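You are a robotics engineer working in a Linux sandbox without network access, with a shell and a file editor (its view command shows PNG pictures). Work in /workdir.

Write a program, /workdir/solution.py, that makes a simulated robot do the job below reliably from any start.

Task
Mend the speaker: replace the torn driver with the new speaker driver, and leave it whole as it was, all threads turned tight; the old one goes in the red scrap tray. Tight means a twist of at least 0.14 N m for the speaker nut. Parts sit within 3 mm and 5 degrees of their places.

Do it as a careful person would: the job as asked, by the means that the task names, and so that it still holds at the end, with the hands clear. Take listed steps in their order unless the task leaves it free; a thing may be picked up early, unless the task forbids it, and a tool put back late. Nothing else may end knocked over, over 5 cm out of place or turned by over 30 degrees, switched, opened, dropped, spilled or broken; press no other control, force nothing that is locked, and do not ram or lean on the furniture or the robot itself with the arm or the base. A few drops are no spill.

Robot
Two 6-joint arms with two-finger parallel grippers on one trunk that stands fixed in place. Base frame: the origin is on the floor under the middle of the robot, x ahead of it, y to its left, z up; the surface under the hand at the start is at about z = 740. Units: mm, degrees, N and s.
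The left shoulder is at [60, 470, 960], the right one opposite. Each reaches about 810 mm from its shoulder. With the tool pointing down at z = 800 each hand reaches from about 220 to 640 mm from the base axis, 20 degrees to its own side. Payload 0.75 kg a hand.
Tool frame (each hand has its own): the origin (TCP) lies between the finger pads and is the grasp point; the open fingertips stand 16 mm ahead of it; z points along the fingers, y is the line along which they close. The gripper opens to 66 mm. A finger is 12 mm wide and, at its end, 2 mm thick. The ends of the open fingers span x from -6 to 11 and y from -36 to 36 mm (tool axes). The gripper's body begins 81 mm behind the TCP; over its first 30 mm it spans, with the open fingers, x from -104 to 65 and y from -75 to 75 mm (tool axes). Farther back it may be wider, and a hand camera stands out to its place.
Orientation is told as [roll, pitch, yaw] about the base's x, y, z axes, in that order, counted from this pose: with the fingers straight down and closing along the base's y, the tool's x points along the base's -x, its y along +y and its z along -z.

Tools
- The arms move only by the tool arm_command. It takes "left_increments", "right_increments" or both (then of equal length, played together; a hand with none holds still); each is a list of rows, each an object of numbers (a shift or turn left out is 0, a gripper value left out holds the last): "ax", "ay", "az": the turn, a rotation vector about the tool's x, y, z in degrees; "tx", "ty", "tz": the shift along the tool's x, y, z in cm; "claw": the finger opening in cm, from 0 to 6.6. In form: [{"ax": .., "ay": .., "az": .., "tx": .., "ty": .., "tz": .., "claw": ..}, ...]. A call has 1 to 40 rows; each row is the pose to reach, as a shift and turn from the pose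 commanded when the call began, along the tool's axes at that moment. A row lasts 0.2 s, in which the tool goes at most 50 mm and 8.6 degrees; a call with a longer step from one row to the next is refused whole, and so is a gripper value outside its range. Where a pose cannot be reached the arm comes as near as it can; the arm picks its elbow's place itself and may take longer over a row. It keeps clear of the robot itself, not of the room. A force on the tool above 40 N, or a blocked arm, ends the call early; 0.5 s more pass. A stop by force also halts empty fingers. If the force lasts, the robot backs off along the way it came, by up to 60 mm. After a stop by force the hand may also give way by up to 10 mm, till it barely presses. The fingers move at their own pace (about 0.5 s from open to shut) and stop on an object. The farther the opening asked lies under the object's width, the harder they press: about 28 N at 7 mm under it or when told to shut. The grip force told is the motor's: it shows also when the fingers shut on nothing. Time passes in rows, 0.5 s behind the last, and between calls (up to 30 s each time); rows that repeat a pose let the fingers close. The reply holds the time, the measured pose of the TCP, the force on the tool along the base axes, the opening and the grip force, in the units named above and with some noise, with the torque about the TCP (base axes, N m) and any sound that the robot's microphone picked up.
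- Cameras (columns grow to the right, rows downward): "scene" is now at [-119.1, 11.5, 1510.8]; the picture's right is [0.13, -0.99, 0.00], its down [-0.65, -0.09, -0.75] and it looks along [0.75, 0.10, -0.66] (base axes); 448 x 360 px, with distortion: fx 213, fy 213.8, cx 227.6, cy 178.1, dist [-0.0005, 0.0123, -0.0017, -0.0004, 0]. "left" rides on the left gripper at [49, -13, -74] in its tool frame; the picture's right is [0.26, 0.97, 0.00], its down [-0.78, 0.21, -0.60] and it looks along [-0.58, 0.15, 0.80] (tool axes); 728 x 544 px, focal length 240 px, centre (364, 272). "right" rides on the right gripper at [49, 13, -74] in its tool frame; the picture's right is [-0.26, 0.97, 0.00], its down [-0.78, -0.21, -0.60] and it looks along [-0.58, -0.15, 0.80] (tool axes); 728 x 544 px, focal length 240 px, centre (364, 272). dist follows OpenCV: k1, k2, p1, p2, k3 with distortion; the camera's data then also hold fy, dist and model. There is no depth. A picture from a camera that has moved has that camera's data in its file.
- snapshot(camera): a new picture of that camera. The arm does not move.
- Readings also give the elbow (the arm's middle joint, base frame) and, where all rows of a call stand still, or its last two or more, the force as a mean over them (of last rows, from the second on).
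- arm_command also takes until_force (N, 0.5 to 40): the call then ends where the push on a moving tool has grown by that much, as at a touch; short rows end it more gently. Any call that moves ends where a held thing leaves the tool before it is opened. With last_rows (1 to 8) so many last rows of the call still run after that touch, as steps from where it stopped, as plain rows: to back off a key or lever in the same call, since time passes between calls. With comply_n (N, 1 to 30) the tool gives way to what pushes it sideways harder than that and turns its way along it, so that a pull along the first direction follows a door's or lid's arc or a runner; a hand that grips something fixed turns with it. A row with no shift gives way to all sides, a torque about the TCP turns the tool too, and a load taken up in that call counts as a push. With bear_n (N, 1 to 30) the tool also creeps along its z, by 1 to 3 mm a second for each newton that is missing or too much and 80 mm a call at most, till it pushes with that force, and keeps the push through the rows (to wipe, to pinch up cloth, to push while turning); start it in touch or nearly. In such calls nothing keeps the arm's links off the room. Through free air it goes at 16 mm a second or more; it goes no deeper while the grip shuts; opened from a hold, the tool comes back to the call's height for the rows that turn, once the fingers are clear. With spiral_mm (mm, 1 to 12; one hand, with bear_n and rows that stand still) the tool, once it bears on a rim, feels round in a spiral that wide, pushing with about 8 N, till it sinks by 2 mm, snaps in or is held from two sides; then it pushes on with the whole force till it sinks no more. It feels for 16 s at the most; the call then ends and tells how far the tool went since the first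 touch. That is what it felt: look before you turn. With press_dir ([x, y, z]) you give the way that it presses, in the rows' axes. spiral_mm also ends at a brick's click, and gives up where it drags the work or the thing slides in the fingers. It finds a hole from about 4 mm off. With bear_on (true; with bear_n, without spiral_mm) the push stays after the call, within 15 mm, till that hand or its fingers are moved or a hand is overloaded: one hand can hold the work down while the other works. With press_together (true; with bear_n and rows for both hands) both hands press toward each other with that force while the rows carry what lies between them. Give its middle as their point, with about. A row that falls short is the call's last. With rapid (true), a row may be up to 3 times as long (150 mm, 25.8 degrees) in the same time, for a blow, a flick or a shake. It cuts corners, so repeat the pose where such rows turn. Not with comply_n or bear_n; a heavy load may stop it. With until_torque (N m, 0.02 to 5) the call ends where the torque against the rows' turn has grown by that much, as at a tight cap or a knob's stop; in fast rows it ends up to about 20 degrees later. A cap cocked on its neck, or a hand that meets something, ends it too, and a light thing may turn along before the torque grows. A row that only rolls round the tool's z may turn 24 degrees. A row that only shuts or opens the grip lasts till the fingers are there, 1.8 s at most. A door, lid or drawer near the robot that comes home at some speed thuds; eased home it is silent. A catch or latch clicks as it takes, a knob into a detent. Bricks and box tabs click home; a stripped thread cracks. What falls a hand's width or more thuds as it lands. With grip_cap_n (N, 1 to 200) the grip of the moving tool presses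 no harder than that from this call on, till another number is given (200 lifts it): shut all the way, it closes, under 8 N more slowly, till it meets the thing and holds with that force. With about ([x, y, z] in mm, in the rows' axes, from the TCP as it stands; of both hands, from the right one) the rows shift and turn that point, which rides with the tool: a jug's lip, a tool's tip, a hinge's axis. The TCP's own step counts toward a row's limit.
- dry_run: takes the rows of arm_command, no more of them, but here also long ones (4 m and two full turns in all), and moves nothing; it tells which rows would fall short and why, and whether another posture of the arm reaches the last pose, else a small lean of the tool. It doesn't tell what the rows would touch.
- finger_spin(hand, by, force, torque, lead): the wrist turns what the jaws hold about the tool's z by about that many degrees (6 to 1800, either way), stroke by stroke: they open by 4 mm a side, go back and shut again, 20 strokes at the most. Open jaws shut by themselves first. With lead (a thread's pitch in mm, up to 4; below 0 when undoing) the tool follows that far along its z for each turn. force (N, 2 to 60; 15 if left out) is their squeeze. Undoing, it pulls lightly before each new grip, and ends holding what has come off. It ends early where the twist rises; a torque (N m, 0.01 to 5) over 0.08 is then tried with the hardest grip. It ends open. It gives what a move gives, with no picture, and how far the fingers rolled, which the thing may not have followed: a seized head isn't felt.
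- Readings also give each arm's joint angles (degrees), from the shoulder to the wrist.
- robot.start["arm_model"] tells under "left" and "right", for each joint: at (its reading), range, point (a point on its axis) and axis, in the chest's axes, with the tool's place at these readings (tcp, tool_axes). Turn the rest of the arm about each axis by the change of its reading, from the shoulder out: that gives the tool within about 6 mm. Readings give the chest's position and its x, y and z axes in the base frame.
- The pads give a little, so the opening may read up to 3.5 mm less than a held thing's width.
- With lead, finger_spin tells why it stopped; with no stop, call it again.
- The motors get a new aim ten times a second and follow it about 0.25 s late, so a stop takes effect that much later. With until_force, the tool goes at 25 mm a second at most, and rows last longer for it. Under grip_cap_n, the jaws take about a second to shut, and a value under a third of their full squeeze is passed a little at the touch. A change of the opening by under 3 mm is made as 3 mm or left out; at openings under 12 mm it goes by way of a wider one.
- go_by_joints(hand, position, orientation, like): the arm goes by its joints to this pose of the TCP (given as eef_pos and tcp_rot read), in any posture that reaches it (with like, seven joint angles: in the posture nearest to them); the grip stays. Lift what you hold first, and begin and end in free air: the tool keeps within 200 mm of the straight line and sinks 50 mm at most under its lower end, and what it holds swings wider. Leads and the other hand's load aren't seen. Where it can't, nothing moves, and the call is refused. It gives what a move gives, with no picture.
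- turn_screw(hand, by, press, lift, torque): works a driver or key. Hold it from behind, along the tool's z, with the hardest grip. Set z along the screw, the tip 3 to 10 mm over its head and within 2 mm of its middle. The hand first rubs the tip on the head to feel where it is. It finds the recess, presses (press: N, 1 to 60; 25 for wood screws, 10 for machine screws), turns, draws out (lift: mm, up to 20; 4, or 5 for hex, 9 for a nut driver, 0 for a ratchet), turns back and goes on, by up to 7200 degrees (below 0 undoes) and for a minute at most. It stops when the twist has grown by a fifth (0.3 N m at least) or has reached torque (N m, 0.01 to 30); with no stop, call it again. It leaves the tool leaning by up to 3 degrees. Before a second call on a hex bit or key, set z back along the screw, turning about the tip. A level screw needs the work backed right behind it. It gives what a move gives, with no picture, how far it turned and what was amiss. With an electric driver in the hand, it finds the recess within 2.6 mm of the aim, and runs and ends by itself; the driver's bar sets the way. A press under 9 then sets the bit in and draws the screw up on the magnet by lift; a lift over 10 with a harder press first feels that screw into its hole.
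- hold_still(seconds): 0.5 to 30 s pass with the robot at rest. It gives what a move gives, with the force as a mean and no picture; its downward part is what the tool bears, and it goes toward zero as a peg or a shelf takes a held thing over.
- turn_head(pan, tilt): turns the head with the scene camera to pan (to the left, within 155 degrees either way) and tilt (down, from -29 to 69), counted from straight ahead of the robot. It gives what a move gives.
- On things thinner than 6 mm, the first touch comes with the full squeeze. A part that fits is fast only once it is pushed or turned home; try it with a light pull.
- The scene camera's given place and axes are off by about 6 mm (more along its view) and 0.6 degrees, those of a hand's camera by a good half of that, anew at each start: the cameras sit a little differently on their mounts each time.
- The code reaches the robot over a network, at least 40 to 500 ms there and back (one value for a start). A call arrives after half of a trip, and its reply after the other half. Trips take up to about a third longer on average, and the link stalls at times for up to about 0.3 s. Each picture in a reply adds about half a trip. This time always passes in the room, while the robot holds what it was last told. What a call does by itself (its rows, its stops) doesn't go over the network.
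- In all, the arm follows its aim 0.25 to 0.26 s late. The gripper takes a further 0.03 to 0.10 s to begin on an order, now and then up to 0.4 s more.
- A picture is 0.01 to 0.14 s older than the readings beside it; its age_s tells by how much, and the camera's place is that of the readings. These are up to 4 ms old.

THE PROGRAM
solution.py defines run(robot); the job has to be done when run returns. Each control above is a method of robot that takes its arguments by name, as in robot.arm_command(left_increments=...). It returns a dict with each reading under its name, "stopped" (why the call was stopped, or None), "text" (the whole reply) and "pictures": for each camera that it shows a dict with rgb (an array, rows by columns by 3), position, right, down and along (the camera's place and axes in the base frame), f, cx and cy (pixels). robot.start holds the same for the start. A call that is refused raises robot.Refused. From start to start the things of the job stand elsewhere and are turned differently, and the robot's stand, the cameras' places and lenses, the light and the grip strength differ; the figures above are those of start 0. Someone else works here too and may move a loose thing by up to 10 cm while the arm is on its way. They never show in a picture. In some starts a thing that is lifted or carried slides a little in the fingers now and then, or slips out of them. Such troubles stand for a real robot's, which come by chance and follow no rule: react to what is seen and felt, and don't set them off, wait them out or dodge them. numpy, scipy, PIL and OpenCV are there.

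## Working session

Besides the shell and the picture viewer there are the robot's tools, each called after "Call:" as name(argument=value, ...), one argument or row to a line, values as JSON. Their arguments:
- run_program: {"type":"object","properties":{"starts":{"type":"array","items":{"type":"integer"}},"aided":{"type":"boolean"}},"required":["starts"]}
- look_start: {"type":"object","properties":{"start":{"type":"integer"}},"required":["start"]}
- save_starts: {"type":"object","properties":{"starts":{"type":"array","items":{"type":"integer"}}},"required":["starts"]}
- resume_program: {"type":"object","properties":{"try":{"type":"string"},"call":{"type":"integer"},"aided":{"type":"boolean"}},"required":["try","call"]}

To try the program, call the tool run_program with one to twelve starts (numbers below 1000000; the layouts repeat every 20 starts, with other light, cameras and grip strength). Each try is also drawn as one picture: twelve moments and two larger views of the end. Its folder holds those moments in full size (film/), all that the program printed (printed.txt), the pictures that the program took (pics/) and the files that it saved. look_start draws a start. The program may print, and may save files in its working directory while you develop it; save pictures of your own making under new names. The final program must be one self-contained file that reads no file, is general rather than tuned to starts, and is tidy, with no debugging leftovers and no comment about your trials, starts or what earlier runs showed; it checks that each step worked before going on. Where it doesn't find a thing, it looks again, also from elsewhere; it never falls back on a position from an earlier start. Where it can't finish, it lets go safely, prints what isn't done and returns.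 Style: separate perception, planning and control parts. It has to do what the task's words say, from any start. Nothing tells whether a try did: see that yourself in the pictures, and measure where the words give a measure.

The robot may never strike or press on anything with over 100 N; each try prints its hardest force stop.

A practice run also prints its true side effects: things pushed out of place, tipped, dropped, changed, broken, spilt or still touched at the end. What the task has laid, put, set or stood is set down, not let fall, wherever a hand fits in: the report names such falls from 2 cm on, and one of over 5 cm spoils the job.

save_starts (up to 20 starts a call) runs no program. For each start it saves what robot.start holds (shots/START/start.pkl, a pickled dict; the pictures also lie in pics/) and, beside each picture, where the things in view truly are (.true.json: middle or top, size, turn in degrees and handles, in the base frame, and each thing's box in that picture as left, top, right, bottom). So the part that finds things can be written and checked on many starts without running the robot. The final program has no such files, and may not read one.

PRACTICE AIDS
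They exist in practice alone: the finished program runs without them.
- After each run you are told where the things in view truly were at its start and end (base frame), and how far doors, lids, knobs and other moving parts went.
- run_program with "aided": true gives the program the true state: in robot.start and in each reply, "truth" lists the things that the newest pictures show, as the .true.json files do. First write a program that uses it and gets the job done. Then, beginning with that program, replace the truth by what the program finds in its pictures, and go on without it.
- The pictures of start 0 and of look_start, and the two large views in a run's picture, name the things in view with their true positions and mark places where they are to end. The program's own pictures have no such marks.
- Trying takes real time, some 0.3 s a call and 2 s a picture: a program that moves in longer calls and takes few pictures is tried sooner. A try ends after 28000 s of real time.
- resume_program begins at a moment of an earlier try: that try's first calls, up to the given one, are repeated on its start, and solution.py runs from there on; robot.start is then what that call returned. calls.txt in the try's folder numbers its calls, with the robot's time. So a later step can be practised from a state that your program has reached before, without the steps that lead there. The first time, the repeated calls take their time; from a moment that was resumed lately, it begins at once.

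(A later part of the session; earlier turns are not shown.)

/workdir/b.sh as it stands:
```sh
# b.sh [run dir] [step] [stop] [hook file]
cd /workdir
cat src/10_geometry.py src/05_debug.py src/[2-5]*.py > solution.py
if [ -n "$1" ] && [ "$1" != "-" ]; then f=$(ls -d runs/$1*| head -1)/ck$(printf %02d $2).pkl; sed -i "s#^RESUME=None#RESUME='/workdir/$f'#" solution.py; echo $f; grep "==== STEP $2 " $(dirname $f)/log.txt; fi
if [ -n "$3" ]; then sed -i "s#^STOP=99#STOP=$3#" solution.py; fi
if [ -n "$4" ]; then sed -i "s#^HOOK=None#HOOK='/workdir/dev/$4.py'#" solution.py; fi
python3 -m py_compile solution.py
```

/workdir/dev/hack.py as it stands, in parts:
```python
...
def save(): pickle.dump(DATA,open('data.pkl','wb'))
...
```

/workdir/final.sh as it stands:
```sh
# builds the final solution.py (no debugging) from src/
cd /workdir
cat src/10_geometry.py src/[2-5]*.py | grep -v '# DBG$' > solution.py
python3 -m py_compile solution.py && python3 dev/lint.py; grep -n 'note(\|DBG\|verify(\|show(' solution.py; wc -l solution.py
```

View /workdir/runs/053_start241/film.png

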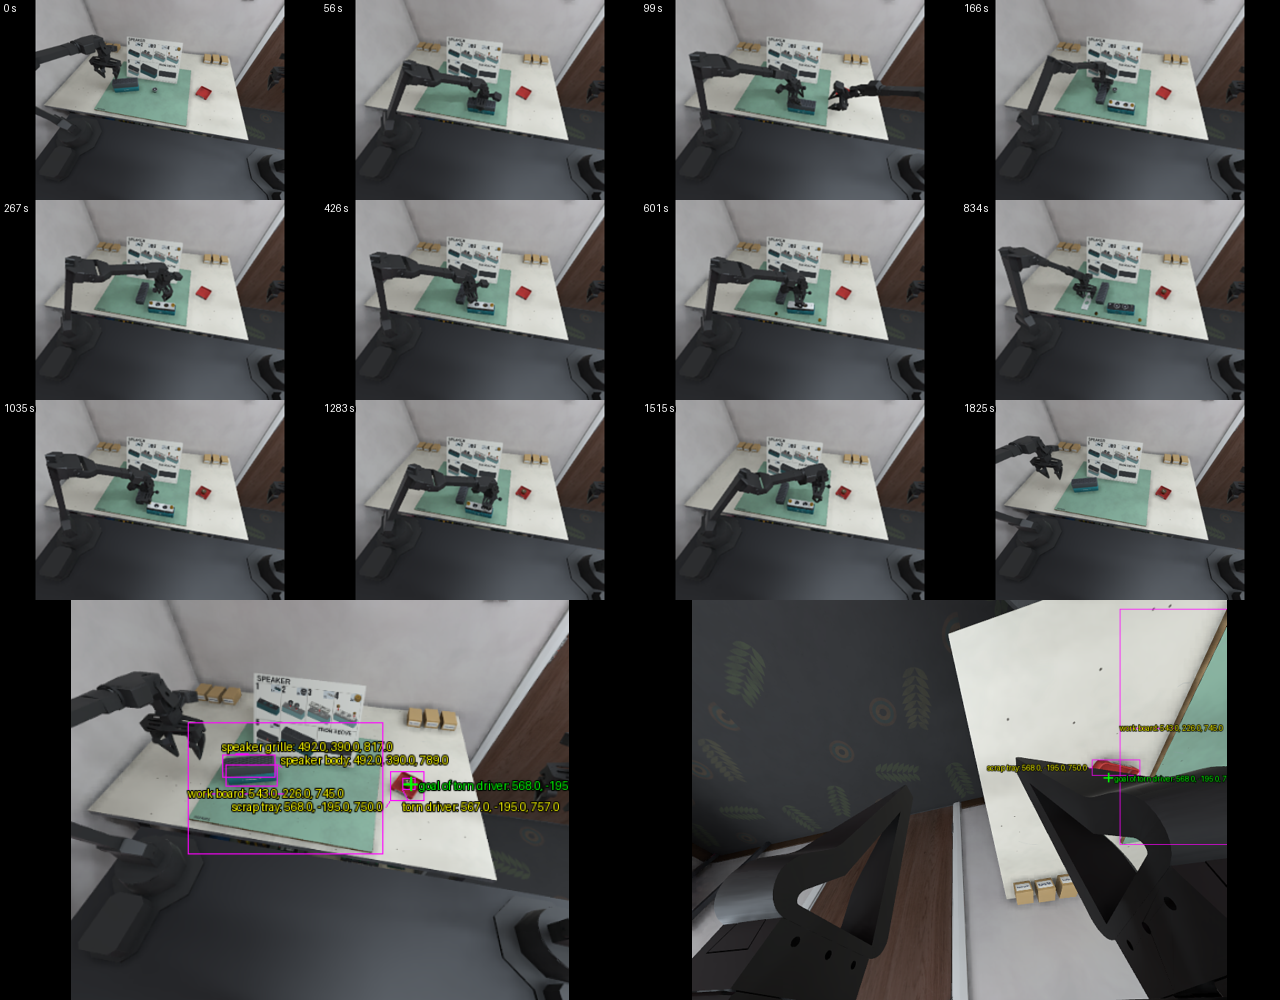

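```bash
cd /workdir && ls runs/053_start241 | head; head -5 runs/053_start241/calls.txt; grep -n -i "stop\|force" runs/053_start241/calls.txt | grep -v "until_force\|comply" | head -20; echo; grep -n -i "stop" runs/053_start237/calls.txt | head -20
```

```text
calls.txt
film
film.png
pics
printed.txt
solution.py
1 1.7 s arm_command
2 3.2 s arm_command
3 3.4 s snapshot
4 13.6 s arm_command
5 13.8 s snapshot
```

```bash
cd /workdir && ls runs/053_start241/pics | grep png | tr '\n' ' '; echo; cat runs/053_start241/printed.txt; awk '{t=$2; printf "%s:%.1f(%s) ", $1, t-p, substr($3,1,4); p=t}' runs/053_start241/calls.txt | fold -w 220; grep -n "stopped" src/*.py
```

```text
000_left.png 000_right.png 000_scene.png 003_scene.png 006_left.png 008_left.png 011_left.png 013_left.png 022_left.png 026_left.png 034_left.png 038_right.png 043_left.png 045_left.png 051_right.png 053_right.png 061_left.png 075_left.png 083_left.png 091_left.png 093_left.png 128_left.png 130_left.png 132_left.png 186_left.png 188_left.png 190_left.png 197_left.png 199_left.png 235_left.png 238_left.png 240_left.png 246_left.png 248_left.png 254_left.png 257_left.png 264_left.png 267_right.png 269_right.png 271_right.png 283_right.png 285_right.png 287_right.png 293_right.png 296_right.png 298_right.png 304_right.png 307_left.png 309_left.png 316_left.png 320_left.png 324_left.png 333_left.png 335_left.png 337_left.png 343_left.png 346_left.png 349_left.png 360_left.png 362_left.png 364_left.png 369_left.png 373_left.png 377_left.png 397_left.png 399_left.png 401_left.png 406_left.png 411_left.png 414_left.png 458_left.png 461_left.png 463_left.png 521_left.png 523_left.png 525_left.png 544_left.png 546_left.png 548_left.png 556_left.png 559_left.png 565_left.png 568_left.png 570_left.png 614_left.png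 616_left.png 618_left.png 648_left.png 650_left.png 652_left.png 658_left.png 661_left.png 664_left.png 684_left.png 686_left.png 688_left.png 694_left.png 697_left.png 703_left.png 
While putting the torn driver in the scrap tray, the fingers did not get the torn driver.
While screwing the first nut tight, a nut did not grow tight.
A nut is turned tight with 0.23 N m.
A nut is turned tight with 0.24 N m.
The speaker is mended and the torn driver lies in the scrap tray.
1:1.7(s) 2:1.5(s) 3:0.2(s) 4:10.2(s) 5:0.2(s) 6:3.5(s) 7:0.2(s) 8:3.8(s) 9:0.2(s) 10:1.9(s) 11:0.2(s) 12:5.2(s) 13:4.5(s) 14:1.7(s) 15:6.5(s) 16:1.3(s) 17:0.2(s) 18:5.8(s) 19:4.5(s) 20:0.2(s) 21:2.4(s) 22:1.3(s) 23:1.0(s
) 24:2.6(s) 25:1.2(s) 26:0.2(s) 27:4.7(s) 28:4.8(s) 29:0.1(s) 30:5.5(s) 31:5.6(s) 32:0.2(s) 33:1.8(s) 34:0.2(s) 35:4.9(s) 36:4.5(s) 37:4.6(s) 38:0.2(s) 39:2.7(s) 40:0.1(s) 41:5.5(s) 42:4.6(s) 43:2.9(s) 44:1.2(s) 45:1.6(s
) 46:0.2(s) 47:5.2(s) 48:1.7(s) 49:5.5(s) 50:1.3(s) 51:1.1(s) 52:1.3(s) 53:1.0(s) 54:1.1(s) 55:1.1(s) 56:6.1(s) 57:0.2(s) 58:2.2(s) 59:1.7(s) 60:3.3(s) 61:5.6(s) 62:6.0(s) 63:0.3(s) 64:3.6(s) 65:1.3(s) 66:1.1(s) 67:1.9(s
) 68:6.1(s) 69:0.2(s) 70:2.1(s) 71:0.2(s) 72:5.1(s) 73:4.5(s) 74:3.9(s) 75:1.5(s) 76:1.5(s) 77:4.7(s) 78:1.3(s) 79:3.5(s) 80:1.5(s) 81:6.4(s) 82:1.3(s) 83:3.9(s) 84:1.5(s) 85:6.4(s) 86:1.3(s) 87:3.9(s) 88:1.6(s) 89:6.4(s
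) 90:1.7(s) 91:4.0(s) 92:1.5(s) 93:6.3(s) 94:1.3(s) 95:3.9(s) 96:1.1(s) 97:1.5(s) 98:6.0(s) 99:0.2(s) 100:6.8(s) 101:0.1(s) 102:1.9(s) 103:0.1(s) 104:5.0(s) 105:4.5(s) 106:3.9(s) 107:1.3(s) 108:1.5(s) 109:4.7(s) 110:1.3(
s) 111:3.7(s) 112:1.5(s) 113:6.4(s) 114:1.8(s) 115:3.9(s) 116:1.5(s) 117:6.3(s) 118:1.3(s) 119:3.9(s) 120:1.5(s) 121:6.4(s) 122:1.3(s) 123:3.9(s) 124:1.5(s) 125:6.4(s) 126:1.2(s) 127:4.0(s) 128:1.5(s) 129:6.4(s) 130:1.3(
s) 131:3.9(s) 132:1.5(s) 133:6.3(s) 134:1.3(s) 135:3.9(s) 136:1.5(s) 137:6.3(s) 138:1.3(s) 139:3.9(s) 140:1.5(s) 141:6.4(s) 142:1.3(s) 143:3.9(s) 144:1.5(s) 145:6.4(s) 146:1.2(s) 147:4.2(s) 148:6.3(s) 149:0.1(s) 150:6.5(
s) 151:0.1(s) 152:8.1(s) 153:0.2(s) 154:2.5(s) 155:1.3(s) 156:1.1(s) 157:1.5(s) 158:4.6(s) 159:0.1(s) 160:2.1(s) 161:0.2(s) 162:5.1(s) 163:4.5(s) 164:4.5(s) 165:4.0(s) 166:1.3(s) 167:1.5(s) 168:4.8(s) 169:1.8(s) 170:3.3(
s) 171:1.5(s) 172:6.3(s) 173:3.9(s) 174:1.3(s) 175:4.1(s) 176:1.6(s) 177:6.4(s) 178:1.3(s) 179:3.9(s) 180:1.5(s) 181:6.4(s) 182:3.9(s) 183:1.3(s) 184:3.9(s) 185:1.5(s) 186:6.3(s) 187:1.3(s) 188:3.9(s) 189:1.6(s) 190:6.3(
s) 191:1.3(s) 192:2.5(s) 193:6.3(s) 194:0.2(s) 195:6.4(s) 196:0.2(s) 197:9.6(s) 198:0.2(s) 199:2.5(s) 200:1.3(s) 201:1.1(s) 202:1.5(s) 203:2.7(s) 204:0.2(s) 205:1.9(s) 206:0.1(s) 207:5.1(s) 208:4.5(s) 209:5.4(s) 210:1.7(
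s) 211:0.2(s) 212:6.7(s) 213:7.0(s) 214:0.2(s) 215:2.6(s) 216:1.3(s) 217:1.1(s) 218:1.3(s) 219:6.4(s) 220:0.2(s) 221:7.3(s) 222:3.6(s) 223:0.1(s) 224:4.2(s) 225:0.2(s) 226:1.9(s) 227:0.2(s) 228:5.2(s) 229:4.9(s) 230:4.6(
s) 231:5.1(s) 232:5.9(s) 233:1.1(s) 234:1.2(s) 235:1.1(s) 236:1.3(s) 237:3.7(s) 238:0.2(s) 239:4.4(s) 240:0.2(s) 241:1.9(s) 242:0.1(s) 243:5.1(s) 244:4.5(s) 245:5.3(s) 246:1.3(s) 247:0.2(s) 248:6.6(s) 249:5.3(s) 250:0.2(
s) 251:2.0(s) 252:0.2(s) 253:2.6(s) 254:1.3(s) 255:1.1(s) 256:1.3(s) 257:1.1(s) 258:0.1(s) 259:4.8(s) 260:4.3(s) 261:0.2(s) 262:1.9(s) 263:0.2(s) 264:5.0(s) 265:4.5(s) 266:5.4(s) 267:4.5(s) 268:1.2(s) 269:0.2(s) 270:5.8(
s) 271:7.6(s) 272:4.5(s) 273:0.2(s) 274:1.8(s) 275:4.5(s) 276:0.2(s) 277:6.0(s) 278:4.5(s) 279:4.5(s) 280:4.8(s) 281:2.7(s) 282:1.1(s) 283:1.3(s) 284:1.4(s) 285:0.2(s) 286:7.1(s) 287:0.1(s) 288:2.0(s) 289:0.2(s) 290:5.0(
s) 291:4.6(s) 292:5.3(s) 293:1.8(s) 294:0.1(s) 295:5.9(s) 296:6.2(s) 297:0.1(s) 298:1.9(s) 299:4.5(s) 300:0.2(s) 301:2.9(s) 302:4.5(s) 303:4.5(s) 304:4.7(s) 305:4.7(s) 306:2.7(s) 307:1.1(s) 308:1.3(s) 309:0.9(s) 310:0.2(
s) 311:4.9(s) 312:0.2(s) 313:1.9(s) 314:0.2(s) 315:5.0(s) 316:4.5(s) 317:5.3(s) 318:1.3(s) 319:0.2(s) 320:5.8(s) 321:4.7(s) 322:4.6(s) 323:0.1(s) 324:1.8(s) 325:4.5(s) 326:0.2(s) 327:5.6(s) 328:4.5(s) 329:5.0(s) 330:2.7(
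s) 331:4.1(s) 332:6.3(s) 333:4.5(s) 334:1.5(s) 335:6.4(s) 336:1.3(s) 337:5.9(s) 338:1.7(s) 339:6.4(s) 340:1.8(s) 341:4.1(s) 342:1.1(s) 343:1.5(s) 344:1.7(s) 345:0.1(s) 346:3.6(s) 347:0.1(s) 348:1.9(s) 349:0.2(s) 350:5.0(
s) 351:4.5(s) 352:5.5(s) 353:1.3(s) 354:0.2(s) 355:5.8(s) 356:7.2(s) 357:4.5(s) 358:0.2(s) 359:1.6(s) 360:4.5(s) 361:0.2(s) 362:5.2(s) 363:4.5(s) 364:4.5(s) 365:4.7(s) 366:4.5(s) 367:4.7(s) 368:2.5(s) 369:4.0(s) 370:6.3(
s) 371:4.5(s) 372:1.5(s) 373:6.3(s) 374:1.3(s) 375:6.7(s) 376:1.5(s) 377:6.4(s) 378:1.8(s) 379:6.3(s) 380:1.5(s) 381:6.4(s) 382:1.3(s) 383:6.7(s) 384:1.5(s) 385:6.4(s) 386:1.3(s) 387:6.7(s) 388:1.5(s) 389:6.4(s) 390:1.2(
s) 391:6.3(s) 392:1.5(s) 393:6.4(s) 394:1.3(s) 395:5.9(s) 396:1.5(s) 397:6.4(s) 398:1.2(s) 399:6.0(s) 400:1.1(s) 401:1.5(s) 402:5.9(s) 403:0.2(s) 404:7.1(s) 405:0.2(s) 406:1.8(s) 407:0.4(s) 408:5.0(s) 409:4.5(s) 410:4.5(
s) 411:3.9(s) 412:1.3(s) 413:1.5(s) 414:4.8(s) 415:1.3(s) 416:1.5(s) 417:4.5(s) 418:1.3(s) 419:7.1(s) 420:1.5(s) 421:6.3(s) 422:1.3(s) 423:6.0(s) 424:1.5(s) 425:6.3(s) 426:1.3(s) 427:6.7(s) 428:1.6(s) 429:6.3(s) 430:1.3(
s) 431:7.1(s) 432:1.5(s) 433:6.4(s) 434:1.3(s) 435:1.5(s) 436:1.5(s) 437:4.3(s) 438:1.3(s) 439:8.1(s) 440:1.9(s) 441:1.9(s) 442:1.9(s) 443:1.9(s) 444:1.9(s) 445:1.9(s) 446:1.9(s) 447:1.9(s) 448:1.5(s) 449:5.5(s) 450:1.1(
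s) 451:7.7(s) 452:1.9(s) 453:1.9(s) 454:1.9(s) 455:1.9(s) 456:1.9(s) 457:1.9(s) 458:1.9(s) 459:1.9(s) 460:1.1(s) 461:1.5(s) 462:1.7(s) 463:0.2(s) 464:6.5(s) 465:0.2(s) 466:1.9(s) 467:0.2(s) 468:5.0(s) 469:4.5(s) 470:4.0(
s) 471:1.2(s) 472:1.5(s) 473:4.8(s) 474:1.3(s) 475:1.5(s) 476:4.7(s) 477:3.9(s) 478:1.3(s) 479:11.6(s) 480:6.3(s) 481:4.8(s) 482:1.1(s) 483:1.4(s) 484:3.1(s) 485:0.2(s) 486:3.7(s) 487:0.2(s) 488:1.8(s) 489:0.2(s) 490:5.0
(s) 491:4.5(s) 492:5.9(s) 493:4.5(s) 494:1.8(s) 495:4.5(s) 496:1.3(s) 497:0.1(s) 498:6.3(s) 499:2.3(s) 500:0.2(s) 501:3.3(s) 502:1.3(s) 503:1.0(s) 504:2.5(s) 505:1.3(s) 506:0.2(s) 507:8.4(s) 508:0.1(s) 509:2.2(s) 510:0.2
(s) 511:5.1(s) 512:4.5(s) 513:3.9(s) 514:1.3(s) 515:1.5(s) 516:4.7(s) 517:1.3(s) 518:2.5(s) 519:4.6(s) 520:1.2(s) 521:4.4(s) 522:1.9(s) 523:1.8(s) 524:1.9(s) 525:1.9(s) 526:1.9(s) 527:1.9(s) 528:1.9(s) 529:1.9(s) 530:1.9
(s) 531:1.9(s) 532:1.9(s) 533:1.9(s) 534:1.9(s) 535:1.5(s) 536:4.7(s) 537:1.3(s) 538:1.2(s) 539:1.9(s) 540:1.9(s) 541:1.9(s) 542:1.9(s) 543:1.9(s) 544:1.9(s) 545:1.9(s) 546:1.9(s) 547:1.9(s) 548:1.9(s) 549:1.9(s) 550:1.1
(s) 551:1.6(s) 552:4.7(s) 553:0.3(s) 554:6.5(s) 555:0.2(s) 556:1.9(s) 557:0.1(s) 558:5.0(s) 559:4.6(s) 560:3.9(s) 561:1.2(s) 562:1.5(s) 563:4.8(s) 564:1.2(s) 565:1.7(s) 566:4.8(s) 567:1.3(s) 568:1.1(s) 569:1.9(s) 570:1.9
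(s) 571:2.0(s) 572:1.8(s) 573:1.9(s) 574:1.9(s) 575:1.9(s) 576:1.5(s) 577:4.1(s) 578:1.3(s) 579:1.2(s) 580:1.9(s) 581:1.9(s) 582:1.9(s) 583:1.1(s) 584:1.5(s) 585:5.7(s) 586:0.2(s) 587:3.4(s) 588:0.1(s) 589:1.9(s) 590:0.1
(s) 591:4.9(s) 592:4.5(s) 593:1.7(s) 594:5.5(s) 595:1.3(s) 596:0.2(s) 597:5.9(s) 598:5.9(s) 599:0.2(s) 600:1.9(s) 601:4.5(s) 602:0.2(s) 603:2.8(s) 604:4.5(s) 605:4.5(s) 606:4.8(s) 607:4.7(s) 608:4.9(s) 609:1.1(s) 610:1.0
(s) 611:1.1(s) 612:1.2(s) 613:1.1(s) 614:1.1(s) 615:1.0(s) 616:1.2(s) 617:1.2(s) 618:1.1(s) 619:1.9(s) 620:0.9(s) 621:0.2(s) 622:8.7(s) 623:0.3(s) 624:1.8(s) 625:0.2(s) 626:4.9(s) 627:4.5(s) 628:1.7(s) 629:6.8(s) 630:1.3
(s) 631:0.1(s) 632:5.9(s) 633:3.8(s) 634:0.1(s) 635:2.4(s) 636:1.3(s) 637:1.1(s) 638:2.5(s) 639:1.4(s) 640:0.1(s) 641:3.7(s) src/40_control.py:71:        self.stopped, self.text = reply["stopped"], reply["text"]
src/40_control.py:141:        """Plays commanded joint angles; False if the robot stopped before their end."""
src/40_control.py:158:            if self.stopped:
src/40_control.py:160:        return not self.stopped
src/40_control.py:199:            raise Trouble(f"the {self.side} hand was stopped")
src/40_control.py:225:            raise Trouble(f"the {self.side} hand was stopped")
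src/40_control.py:252:            raise Trouble(f"the {self.side} hand was stopped")
src/40_control.py:267:        """Turns the tool briskly round a point and calms down; False if it was stopped.
src/40_control.py:281:        """Turns the tool steadily round a point and rests for some rows; False if it was stopped."""
```

```bash
cd /workdir && sh b.sh && echo built; cat lg.sh lg2.sh
```

```text
built
# lg.sh [dir] [grep -v pattern]
d=${1:-$(ls -d runs/* | tail -1)}; d=$(ls -d $d runs/$d* 2>/dev/null | tail -1); sed "s/\.0,/,/g; s/  */ /g; s/\[ /[/g; s/ \]/]/g; s/; the commanded pose.*//; s/(the readings are from after the stop)//" $d/log.txt | cut -c1-260; tail $d/printed.txt
# lg2.sh run from to : terse call lines
sh lg.sh $1 > /dev/null; d=$(ls -d runs/$1* | tail -1)
sed -n "/ #$2 /,/ #$3 /p" $d/log.txt | sed "s/\.0\([ ,>]\)/\1/g; s/  */ /g; s/\[ /[/g; s/ \]/]/g; s/; the commanded pose.*//; s/(the readings are from after the stop)//; s/ t=[0-9.]*//; s/{'until_torque': \([0-9.]*\)}/UT\1/; s/stopped in row \([0-9]*\) ([a-z]* hand):/STOP\1/; s/<body/<b/; s/<clamp/<c/; s/<nut [0-9]* [0-9]* 756[^>]*>//g" | grep -v '^ at \|^ settle' | cut -c1-${4:-220}
```

Call:
run_program(
  starts=[241,237],
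  aided=true,
)

```text
start 241: the program ran to its end; ended at 1670 s after 599 calls; force stops 0; side effects: none; picture: runs/054_start241/film.png
truly, at the start (base frame, mm): speaker body middle [492.0, 384.0, 789.0], turned -72.0 degrees; speaker driver middle [509.0, 171.0, 763.0], turned 33.0 degrees; speaker grille middle [492.0, 384.0, 817.0], turned -72.0 degrees; red scrap tray top [565.0, -197.0, 744.0], turned -117.0 degrees; work board middle [543.0, 226.0, 745.0], turned -91.0 degrees; speaker leaflet middle [716.0, 223.0, 883.0], turned -91.0 degrees; scrap tray middle [565.0, -197.0, 750.0], turned -117.0 degrees
truly, at the end (base frame, mm): speaker body middle [493.0, 389.0, 789.0], turned -72.0 degrees; speaker grille middle [493.0, 389.0, 817.0], turned -72.0 degrees; torn driver middle [567.0, -195.0, 757.0], turned -146.0 degrees; red scrap tray top [566.0, -196.0, 744.0], turned -117.0 degrees; work board middle [543.0, 226.0, 745.0], turned -91.0 degrees; scrap tray middle [566.0, -196.0, 750.0], turned -117.0 degrees
While putting the torn driver in the scrap tray, the fingers did not get the torn driver.
While putting the torn driver in the scrap tray, the fingers did not get the torn driver.
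While screwing the second nut on, the nut does not keep its place.
A nut is turned tight with 0.25 N m.
A nut is turned tight with 0.22 N m.
The speaker is mended and the torn driver lies in the scrap tray.

start 237: the program ran to its end; ended at 1992 s after 726 calls; force stops 0; side effects: none; picture: runs/054_start237/film.png
truly, at the start (base frame, mm): speaker body middle [507.0, 184.0, 789.0], turned -58.0 degrees; speaker driver middle [583.0, 17.0, 763.0], turned -85.0 degrees; speaker grille middle [507.0, 184.0, 817.0], turned -58.0 degrees; red scrap tray top [589.0, -324.0, 744.0], turned -87.0 degrees; work board middle [547.0, 97.0, 745.0], turned -86.0 degrees; scrap tray middle [589.0, -324.0, 750.0], turned -87.0 degrees; speaker leaflet middle [720.0, 108.0, 883.0], turned -86.0 degrees
truly, at the end (base frame, mm): speaker body middle [519.0, 176.0, 789.0], turned -51.0 degrees; speaker grille middle [519.0, 176.0, 817.0], turned -51.0 degrees; torn driver middle [591.0, -322.0, 757.0], turned -180.0 degrees; red scrap tray top [591.0, -324.0, 744.0], turned -87.0 degrees; scrap tray middle [591.0, -324.0, 750.0], turned -87.0 degrees
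While fitting the clamp plate, the clamp plate did not go onto its seat.
A nut is turned tight with 0.24 N m.
A nut is turned tight with 0.24 N m.
The speaker is mended and the torn driver lies in the scrap tray.
```

```bash
cd /workdir && sh final.sh && cmp solution.py dev/final_c.py && cmp solution.py runs/053_start241/solution.py && echo "same as batch 053"; grep -n "TROUBLE\|==== STEP" runs/054_start241/log.txt | cut -c1-160; echo; grep -n "TROUBLE" runs/054_start237/log.txt | cut -c1-160
```

```text
2749 solution.py
same as batch 053
1:==== STEP 0 finding the speaker and the new driver call 0 real 0 cpu 1
13:==== STEP 1 bringing the speaker within reach of both hands call 7 real 16 cpu 7
40:==== STEP 2 taking the grille off call 26 real 83 cpu 10
101:==== STEP 3 bringing the new driver within reach call 71 real 264 cpu 16
102:==== STEP 4 loosening the first nut call 71 real 264 cpu 16
150:==== STEP 5 taking the second nut off call 103 real 381 cpu 19
233:==== STEP 6 taking the first nut off call 160 real 584 cpu 23
296:==== STEP 7 taking the clamp plate off call 203 real 723 cpu 27
316:==== STEP 8 finding the torn driver call 218 real 759 cpu 29
321:==== STEP 9 putting the torn driver in the scrap tray call 220 real 763 cpu 30
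343:TROUBLE the fingers did not get the torn driver 
366:TROUBLE the fingers did not get the torn driver 
401:==== STEP 10 fitting the new driver call 274 real 901 cpu 39
441:==== STEP 11 fitting the clamp plate call 299 real 980 cpu 43
480:==== STEP 12 starting the first nut call 323 real 1049 cpu 48
537:==== STEP 13 screwing the second nut on call 360 real 1191 cpu 53
545:TROUBLE the nut does not keep its place 
633:==== STEP 14 screwing the first nut tight call 422 real 1454 cpu 61
733:==== STEP 15 screwing the second nut tight call 482 real 1765 cpu 64
781:==== STEP 16 pressing the grille on call 511 real 1872 cpu 67
872:==== STEP 17 putting the speaker back call 580 real 2110 cpu 72
897:==== STEP 18 making sure that the grille is latched call 598 real 2166 cpu 75
898:==== STEP 19 drawing the hands back call 598 real 2166 cpu 75

577:TROUBLE the clamp plate did not go onto its seat 
```

```bash
cd /workdir && sed -n 55,82p src/40_control.py; sed -n 138,300p src/40_control.py; ls runs/053_start241/film
```

```text
        exact = self.chain.solve(tool, rough)
        q = rough if exact is None or np.abs(exact - rough).max() > 1.5 else exact
        self.lag, self.q = self.lag - (q - self.q), q

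    def absorb_picture(self, picture):
        self.take_angles(told_pose(picture) @ self.from_camera, self.q)

    def absorb(self, reply):
        """Takes over the readings of a reply."""
        side = self.side
        axes = Rotation.from_euler("xyz", reply[side + "_tcp_rot"], degrees=True).as_matrix()
        self.take_angles(Pose(reply[side + "_eef_pos"], axes @ TOOL_DOWN),
                         np.array(reply[side + "_joint angles"], float)[Chain.JOINTS])
        self.opening = float(reply[side + "_grip_width"])
        self.force = np.array(reply[side + "_force"], float)
        self.torque = np.array(reply[side + "_ft_torque"], float)
        self.stopped, self.text = reply["stopped"], reply["text"]
        if "commanded pose" in self.text:
            self.lag = np.zeros(6)

    @property
    def pose(self):
        return self.chain.pose(self.q + self.offset)

    @property
    def pads(self):
        """The point between the middles of the pads."""
        return self.pose.apply([PAD, 0, 0])
        return result

    def send(self, commands, opening=None, **options):
        """Plays commanded joint angles; False if the robot stopped before their end."""
        commands = self.spaced(commands, 3.0 if "rapid" in options else 1.0)
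        maybe_drop(self, commands, opening, options)  # DBG
        for first in range(0, len(commands), 40):
            part = commands[first:first + 40]
            reply = self.link.call("arm_command", **{self.side + "_increments": self.rows(part, opening)}, **options)
            self.lag = part[-1] - self.q
            self.absorb(reply)
            self.partner.absorb(reply)
            note(f"  {self.side[0]} #{calls()} t={reply['time']} n={len(part)} p={self.pose.p.round(1)} q6={self.q[5]:.0f} lag={self.lag.round(1)} F={self.force} T={self.torque} w={self.opening} g={reply[self.side + '_grasp_force']} {options or ''} {extra(reply)} {brief(reply)}")  # DBG
            if self.held and ("left the tool" in self.text or self.opening < self.held.width - 7):
                thing, self.held, self.lift = self.held, None, 0.0
                raise Slipped(thing, self.pose @ self.hold)
            if "out of reach" in self.text:
                short, self.lag = np.abs(self.lag).max(), self.sag(self.q)
                if short > 6:
                    raise Trouble(f"the {self.side} arm could not go its way")
            if self.stopped:
                break
        return not self.stopped

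    def within_reach(self, pose):
        """This pose, drawn towards the shoulder as far as the arm's length and strength need it."""
        wrist = self.chain.wrist(pose)
        too_far = np.linalg.norm(wrist[:2]) - np.sqrt(max(STRETCH ** 2 - wrist[2] ** 2, 0.0))
        if self.held:
            too_far = max(too_far, np.linalg.norm((pose.p - self.chain.shoulder)[:2]) - MOMENT / self.held.weight)
        return pose.shifted(-unit(wrist * [1, 1, 0]) * max(too_far, 0.0))

    def path(self, goals, pace):
        """Read joint angles, about pace mm apart, along the straight ways from pose to pose."""
        start, q, path = self.pose, self.q + self.offset, []
        for goal in goals:
            near = np.abs(start.step_to(goal)[3:]).max() < 15 and np.linalg.norm(goal.p - start.p) < 100
            end = self.chain.solve(goal, q) if near else self.chain.posture(goal)
            if self.chain.slack(end) < 0:
                raise Trouble(f"the {self.side} hand cannot reach {goal.p.round()}")
            count = int(np.ceil(1.3 * max(np.linalg.norm(goal.p - start.p) / pace, np.abs(end - q).max() / 7, 0.5)))
            for share in eased(count):
                seed = q + (end - q) * share
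                straight = self.chain.solve(Pose(start.p + (goal.p - start.p) * share, self.chain.pose(seed).R), seed)
                usable = self.chain.slack(straight) > 0 and np.abs(straight - seed).max() < 40
                path.append((straight if usable else seed) - self.offset)
            start, q = goal, end
        return path

    def led(self, path):
        """Commands that make the joints follow a path: each leads by its friction's play."""
        commands, last, lead = [], self.q, np.clip(self.lag - self.sag(self.q), -JOINT_PLAY, JOINT_PLAY)
        for q in path:
            moving = np.abs(q - last) > 0.03
            lead, last = np.where(moving, np.sign(q - last) * JOINT_PLAY, lead), np.where(moving, q, last)
            commands.append(q + self.sag(q) + lead)
        return commands

    def reach(self, *goals, pace=30.0, opening=None):
        """Goes straight from pose to pose; the hand may touch something on the way."""
        if not self.send(self.led(self.path(goals, pace)), opening):
            raise Trouble(f"the {self.side} hand was stopped")

    def move(self, *goals, pace=30.0, opening=None):
        """The same through free air, where the joints cannot lag by much."""
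        self.reach(*goals, pace=pace, opening=opening)
        sag = self.sag(self.q)
        self.lag = sag + np.clip(self.lag - sag, -2.2 * JOINT_PLAY, 2.2 * JOINT_PLAY)
        self.friction = 1.0

    def quivering(self, steps):
        """Commands for steps of joint angles, upward force and strength of quiver.

        Quivering frees the joints of their friction: they come to rest at their command, and yield to what guides them.
        """
        return [q + force * self.give(q) + strength * self.friction * JOINT_PLAY * np.sin(np.pi / 3 * k + QUIVER_PHASES)
                for k, (q, force, strength) in enumerate(steps)]

    def glide(self, goal, pace=1.6, calming=16, lift=None):
        """Goes to a pose quivering, changes there to exerting this upward force, and calms down."""
        steps = [(q, self.lift, 1.7) for q in self.path([goal], pace)]
        end = steps[-1][0]
        if lift is not None:
            steps += [(end, force, 1.7) for force in np.linspace(self.lift, lift, 9)]
            self.lift = lift
        steps += [(end, self.lift, strength) for strength in (*np.linspace(1.7, 0.65, calming), 0, 0)]
        if not self.send(self.quivering(steps)):
            raise Trouble(f"the {self.side} hand was stopped")

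    def learn_rest(self, kept):
        """At rest in free air, puts most of the lag that is left down to where the command truly stands."""
        sag = self.sag(self.q)
        self.lag = sag + kept * (self.lag - sag)

    def settle(self, goal, tolerance=1.0, pace=8.0):
        """Comes to rest at a pose, quivering harder as long as it falls short."""
        for attempt, kept in enumerate((0.2, 0.5, 0.5, 0.6)):
            self.friction = max(self.friction, 1 + 0.2 * (attempt - 1))
            self.glide(goal, pace)
            error = self.pose.step_to(goal)
            if error[2] < -9:
                raise Trouble(f"the {self.side} hand has come down on something")
            self.learn_rest(kept)
            note(f"    settle {error.round(1)}")  # DBG
            if np.linalg.norm(error[:2]) < tolerance + 0.7 * attempt and abs(error[2]) < 1.8 + 0.2 * attempt:
                break

    def bear(self, lift, rows=3):
        """Changes the upward force that the hand exerts where it is."""
        before = self.sag(self.q)
        self.lift = lift
        change = self.sag(self.q) - before
        if not self.send([self.q + self.lag + change * (k + 1) / rows for k in range(rows)]):
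            self.lift = self.partner.lift = 0.0
            raise Trouble(f"the {self.side} hand was stopped")

    def over(self, centre, angle):
        """Read joint angles with the tool upright, its pads round a point and its last joint at this angle."""
        q = np.r_[self.q[:5], angle] + self.offset
        axes = self.chain.pose(q).R
        axes = turn(np.degrees(np.cross(axes[:, 2], -UP))) @ axes
        return self.chain.solve(Pose(centre - PAD * axes[:, 0], axes), q) - self.offset

    def arc(self, centre, angle, pace):
        """The way, in steps of about pace degrees, on which the tool turns round a point to this angle."""
        angles = np.linspace(self.q[5], angle, int(abs(angle - self.q[5]) / pace) + 2)
        return [self.over(centre, step) for step in angles[1:]]

    def spin(self, centre, angle, hop=None, **options):
        """Turns the tool briskly round a point and calms down; False if it was stopped.

        With a hop, the tool turns that much higher up and comes down only then.
        """
        path = self.arc(centre + UP * (hop or 0), angle, 21.0)
        calming = len(path)
        if hop is not None:
            path += [self.over(centre + UP * hop * max(share, 0), angle) for share in np.linspace(0.75, -2, 12)]
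            calming = 12
        strengths = [*[1.7] * (len(path) - calming), *np.linspace(1.7, 0.65, calming), 0, 0, 0]
        steps = zip(path + path[-1:] * 3, [self.lift] * len(strengths), np.outer(strengths, [1, 1, 1, 1, 1, 0]))
        return self.send(self.quivering(steps), rapid=True, **options)

    def roll(self, centre, angle, pace, rest=0, **options):
        """Turns the tool steadily round a point and rests for some rows; False if it was stopped."""
        path = self.arc(centre, angle, pace)
        return self.send([q + self.sag(q) for q in path + path[-1:] * rest], **options)

    def grip(self, opening):
        self.send([self.q + self.lag] * 2, opening)
00_0s.png
01_56s.png
02_99s.png
03_166s.png
04_267s.png
05_426s.png
06_601s.png
07_834s.png
08_1035s.png
09_1283s.png
10_1515s.png
11_1825s.png
```

```bash
cd /workdir && grep -n "spin(\|roll(\|\.send(" src/*.py | cut -c1-190; sed -n '/def pinch_nut/,/def loosen_nut/p' src/48_repair.py; grep -h "stopped in row" runs/05[0-4]*/log.txt | grep -v "torque\b.*grown\|until_torque" | cut -c1-330 | head
```

```text
src/05_debug.py:110:                hand.send(commands[:k]);hand.held=None;hand.lift=0.0
src/05_debug.py:111:                hand.send(commands[k:k+2],t.width+14);hand.send([hand.q+hand.lag]*4)
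src/22_parts.py:124:                normals.append(np.roll([sign, 0], axis))
src/22_parts.py:125:                points.append(np.roll([sign * (straight[axis] + radius), along], axis))
src/30_plan.py:29:        self.free = free & np.roll(free, -6, axis=0)    # keeps off what stands at the back
src/40_control.py:198:        if not self.send(self.led(self.path(goals, pace)), opening):
src/40_control.py:224:        if not self.send(self.quivering(steps)):
src/40_control.py:250:        if not self.send([self.q + self.lag + change * (k + 1) / rows for k in range(rows)]):
src/40_control.py:266:    def spin(self, centre, angle, hop=None, **options):
src/40_control.py:278:        return self.send(self.quivering(steps), rapid=True, **options)
src/40_control.py:280:    def roll(self, centre, angle, pace, rest=0, **options):
src/40_control.py:283:        return self.send([q + self.sag(q) for q in path + path[-1:] * rest], **options)
src/40_control.py:286:        self.send([self.q + self.lag] * 2, opening)
src/44_mechanic.py:213:        hand.send([hand.q] * 2, opening_for(thing))
src/44_mechanic.py:306:                hand.send([hand.q + hand.sag(hand.q)] * 2, None if hand.held else opening)
src/48_repair.py:184:        free = hand.spin(centre + lead, angle, **options)
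src/48_repair.py:197:        hand.send([hand.over(centre, hand.q[5])] * 2 + rising, nut.width + 22)
src/48_repair.py:210:        free = (hand.roll(centre, start + by, pace, rest, **options) if pace else
src/48_repair.py:448:        hand.spin(hand.pads, STROKE[0])
    def pinch_nut(self, nut):
        """Lowers the fingers round a nut on its stud and grips it twice, crosswise."""
        hand = self.left
        self.hover(hand, nut, grip_pose(nut))
        hand.glide(self.nut_grip(nut), 4.0, 8)
        hand.grip(0)
        self.check_pinch(nut)
        self.regrip(nut, hand.q[5] - np.copysign(90, hand.q[5]))

    def follow_nut(self, nut):
        """The speaker has gone along with the gripped nut, and may have turned round it."""
        speaker, centre = self.kit.speaker, self.nut_centre(nut)
        shift = (centre - self.kit.where(nut).p) * [1, 1, 0]
        speaker.pose = speaker.pose.shifted(shift)
        self.survey.swing(speaker, centre, 8.0)
        self.survey.loosen(speaker, max(2.0, 0.6 * np.linalg.norm(shift)))

    def leave_nut(self, nut):
        self.follow_nut(nut)
        self.let_go(self.left, nut)
        if not self.glance(self.left, self.kit.speaker, 110.0):
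            raise Strayed(self.kit.speaker)

    def comes_up(self):
        """Tries with a light pull whether the gripped nut is free; if not, the hand eases off again."""
        hand, start = self.left, self.left.pose
        for lift in (4.0, 6.5):
            hand.glide(start, lift=lift)
            rise, pull = hand.pose.p[2] - start.p[2], -hand.force[2]
            note("PULL", round(rise, 1), hand.force)  # DBG
            if rise > max(2.2, 1.7 * pull - 1.2):
                return True
            if pull > 2.6:
                break
        hand.glide(start, calming=6, lift=0.0)
        return False

    def take_nut(self, nut):
        self.follow_nut(nut)
        self.left.held, self.left.hold = nut, grip_pose(nut).inverse()
        self.take_up(self.left, 22.0)

    def crack_nut(self, nut):
        """Grips a nut and turns it out a little, slowly."""
        self.pinch_nut(nut)
        self.screw(nut, np.clip(STROKE[1] - self.left.q[5], 30, 90), 6.0)

    def loosen_nut(self, nut):
  l #171 t=406.8 n=6 p=[359.   28.5 839.8] q6=81 lag=[0. 0. 0. 0. 0. 0.] F=[1.3 0.6 1.6] T=[ 0.03 -0.03  0.07] w=0.0 g=26.4  stopped in row 5 (left hand): the held thing left the tool <body 350.0 87.0 789.0 y-96.0 t0> <clamp 350.0 87.0 815.0 y-96.0 t0> <nut 358.0 157.0 826.0 y-96.0 t0> <nut 342.0 17.0 826.0 y-141.0 t0>
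  l #372 t=856.6 n=6 p=[338.1  31.  841.8] q6=58 lag=[0. 0. 0. 0. 0. 0.] F=[1.7 0.6 1.9] T=[0.03 0.01 0.05] w=0.0 g=25.3  stopped in row 3 (left hand): the held thing left the tool <body 338.0 98.0 791.0 y-105.0 t3> <clamp 336.0 99.0 817.0 y-105.0 t3> <nut 354.0 166.0 827.0 y112.0 t3> <nut 318.0 31.0 827.0 y-8.0 t3>
  r #235 t=692.0 n=27 p=[353.5  61.3 837.4] q6=-37 lag=[0. 0. 0. 0. 0. 0.] F=[-0.6 -0.3  1.3] T=[-0.03  0.05  0.05] w=0.0 g=24.9  stopped in row 7 (right hand): the held thing left the tool <body 355.0 93.0 789.0 y-85.0 t0> <clamp 376.0 319.0 754.0 y-180.0 t0> <nut 297.0 222.0 756.0 y-105.0 t0> <nut 287.0 13.0 756.0 y-137.0 t0>
  l #302 t=892.6 n=26 p=[374.5 315.6 867.8] q6=28 lag=[0. 0. 0. 0. 0. 0.] F=[ 0.2 -0.6 -0.4] T=[ 0.02  0.05 -0.01] w=0.0 g=25.7  stopped in row 5 (left hand): the held thing left the tool <body 354.0 93.0 789.0 y-86.0 t0> <clamp 376.0 320.0 754.0 y-180.0 t0>
  l #220 t=524.4 n=6 p=[359.4 164.8 840.3] q6=80 lag=[0. 0. 0. 0. 0. 0.] F=[ 1.6 -0.3 -1. ] T=[ 0.04  0.03 -0.06] w=0.0 g=26.3  stopped in row 5 (left hand): the held thing left the tool <body 352.0 85.0 790.0 y-93.0 t1> <clamp 351.0 85.0 816.0 y-93.0 t1> <nut 355.0 155.0 826.0 y135.0 t1>
  l #261 t=633.7 n=4 p=[331.    9.7 842.5] q6=-130 lag=[0. 0. 0. 0. 0. 0.] F=[ 0.5 -0.3  0.7] T=[ 0.07  0.03 -0.06] w=43.7 g=0.1  stopped in row 4 (left hand): the force on the tool passed its limit at 40 N (the readings are from after the stop) <body 351.0 81.0 789.0 y-94.0 t0> <clamp 351.0 81.0 815.0 y-94.0 t0> <nut 356.0 151.
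  l #526 t=1537.2 n=6 p=[326.1 181.1 838.2] q6=123 lag=[0. 0. 0. 0. 0. 0.] F=[-0.6  1.  -0.9] T=[ 0.  -0.1  0. ] w=0.0 g=23.4  stopped in row 5 (left hand): the held thing left the tool <body 328.0 97.0 789.0 y-81.0 t0> <clamp 328.0 97.0 815.0 y-82.0 t0> <nut 318.0 166.0 826.0 y-1.0 t0>
  l #290 t=817.4 n=23 p=[258.6 156.3 795.3] q6=27 lag=[0. 0. 0. 0. 0. 0.] F=[-0.1  0.2  3.2] T=[-0.02  0.02 -0.04] w=0.0 g=17.4  stopped in row 8 (left hand): the held thing left the tool <body 338.0 90.0 789.0 y-85.0 t0> <driver 335.0 117.0 798.0 y-87.0 t0> <driver 255.0 159.0 763.0 y-127.0 t0>
  l #604 t=1763.2 n=9 p=[466.9  86.3 884.9] q6=135 lag=[0. 0. 0. 0. 0. 0.] F=[ 0.1 -0.2 -3.2] T=[-0.06 -0.06 -0.01] w=0.0 g=23.5  stopped in row 5 (left hand): the held thing left the tool <body 358.0 102.0 789.0 y-90.0 t0> <grille 467.0 89.0 771.0 y-89.0 t0>
  l #233 t=633.5 n=2 p=[348.1 290.2 767.8] q6=119 lag=[0. 0. 0. 0. 0. 0.] F=[-2.8  0.9  0.8] T=[0.03 0.03 0.13] w=60.3 g=0.0  stopped in row 1 (left hand): the force on the tool passed its limit at 42 N (the readings are from after the stop) <body 347.0 101.0 789.0 y-86.0 t0> <clamp 335.0 298.0 754.0 y-90.0 t0>
```

```bash
cd /workdir && python3 - <<'EOF'
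from PIL import Image
d='runs/053_start241/pics/'
names=['461_left','463_left','521_left','523_left','525_left','544_left']
ims=[Image.open(d+n+'.png').convert('RGB').resize((546,408)) for n in names]
W=Image.new('RGB',(546*3,408*2))
for i,im in enumerate(ims): W.paste(im,((i%3)*546,(i//3)*408))
W.save('dev/m241.png')
EOF
```

```text
(no output)
```

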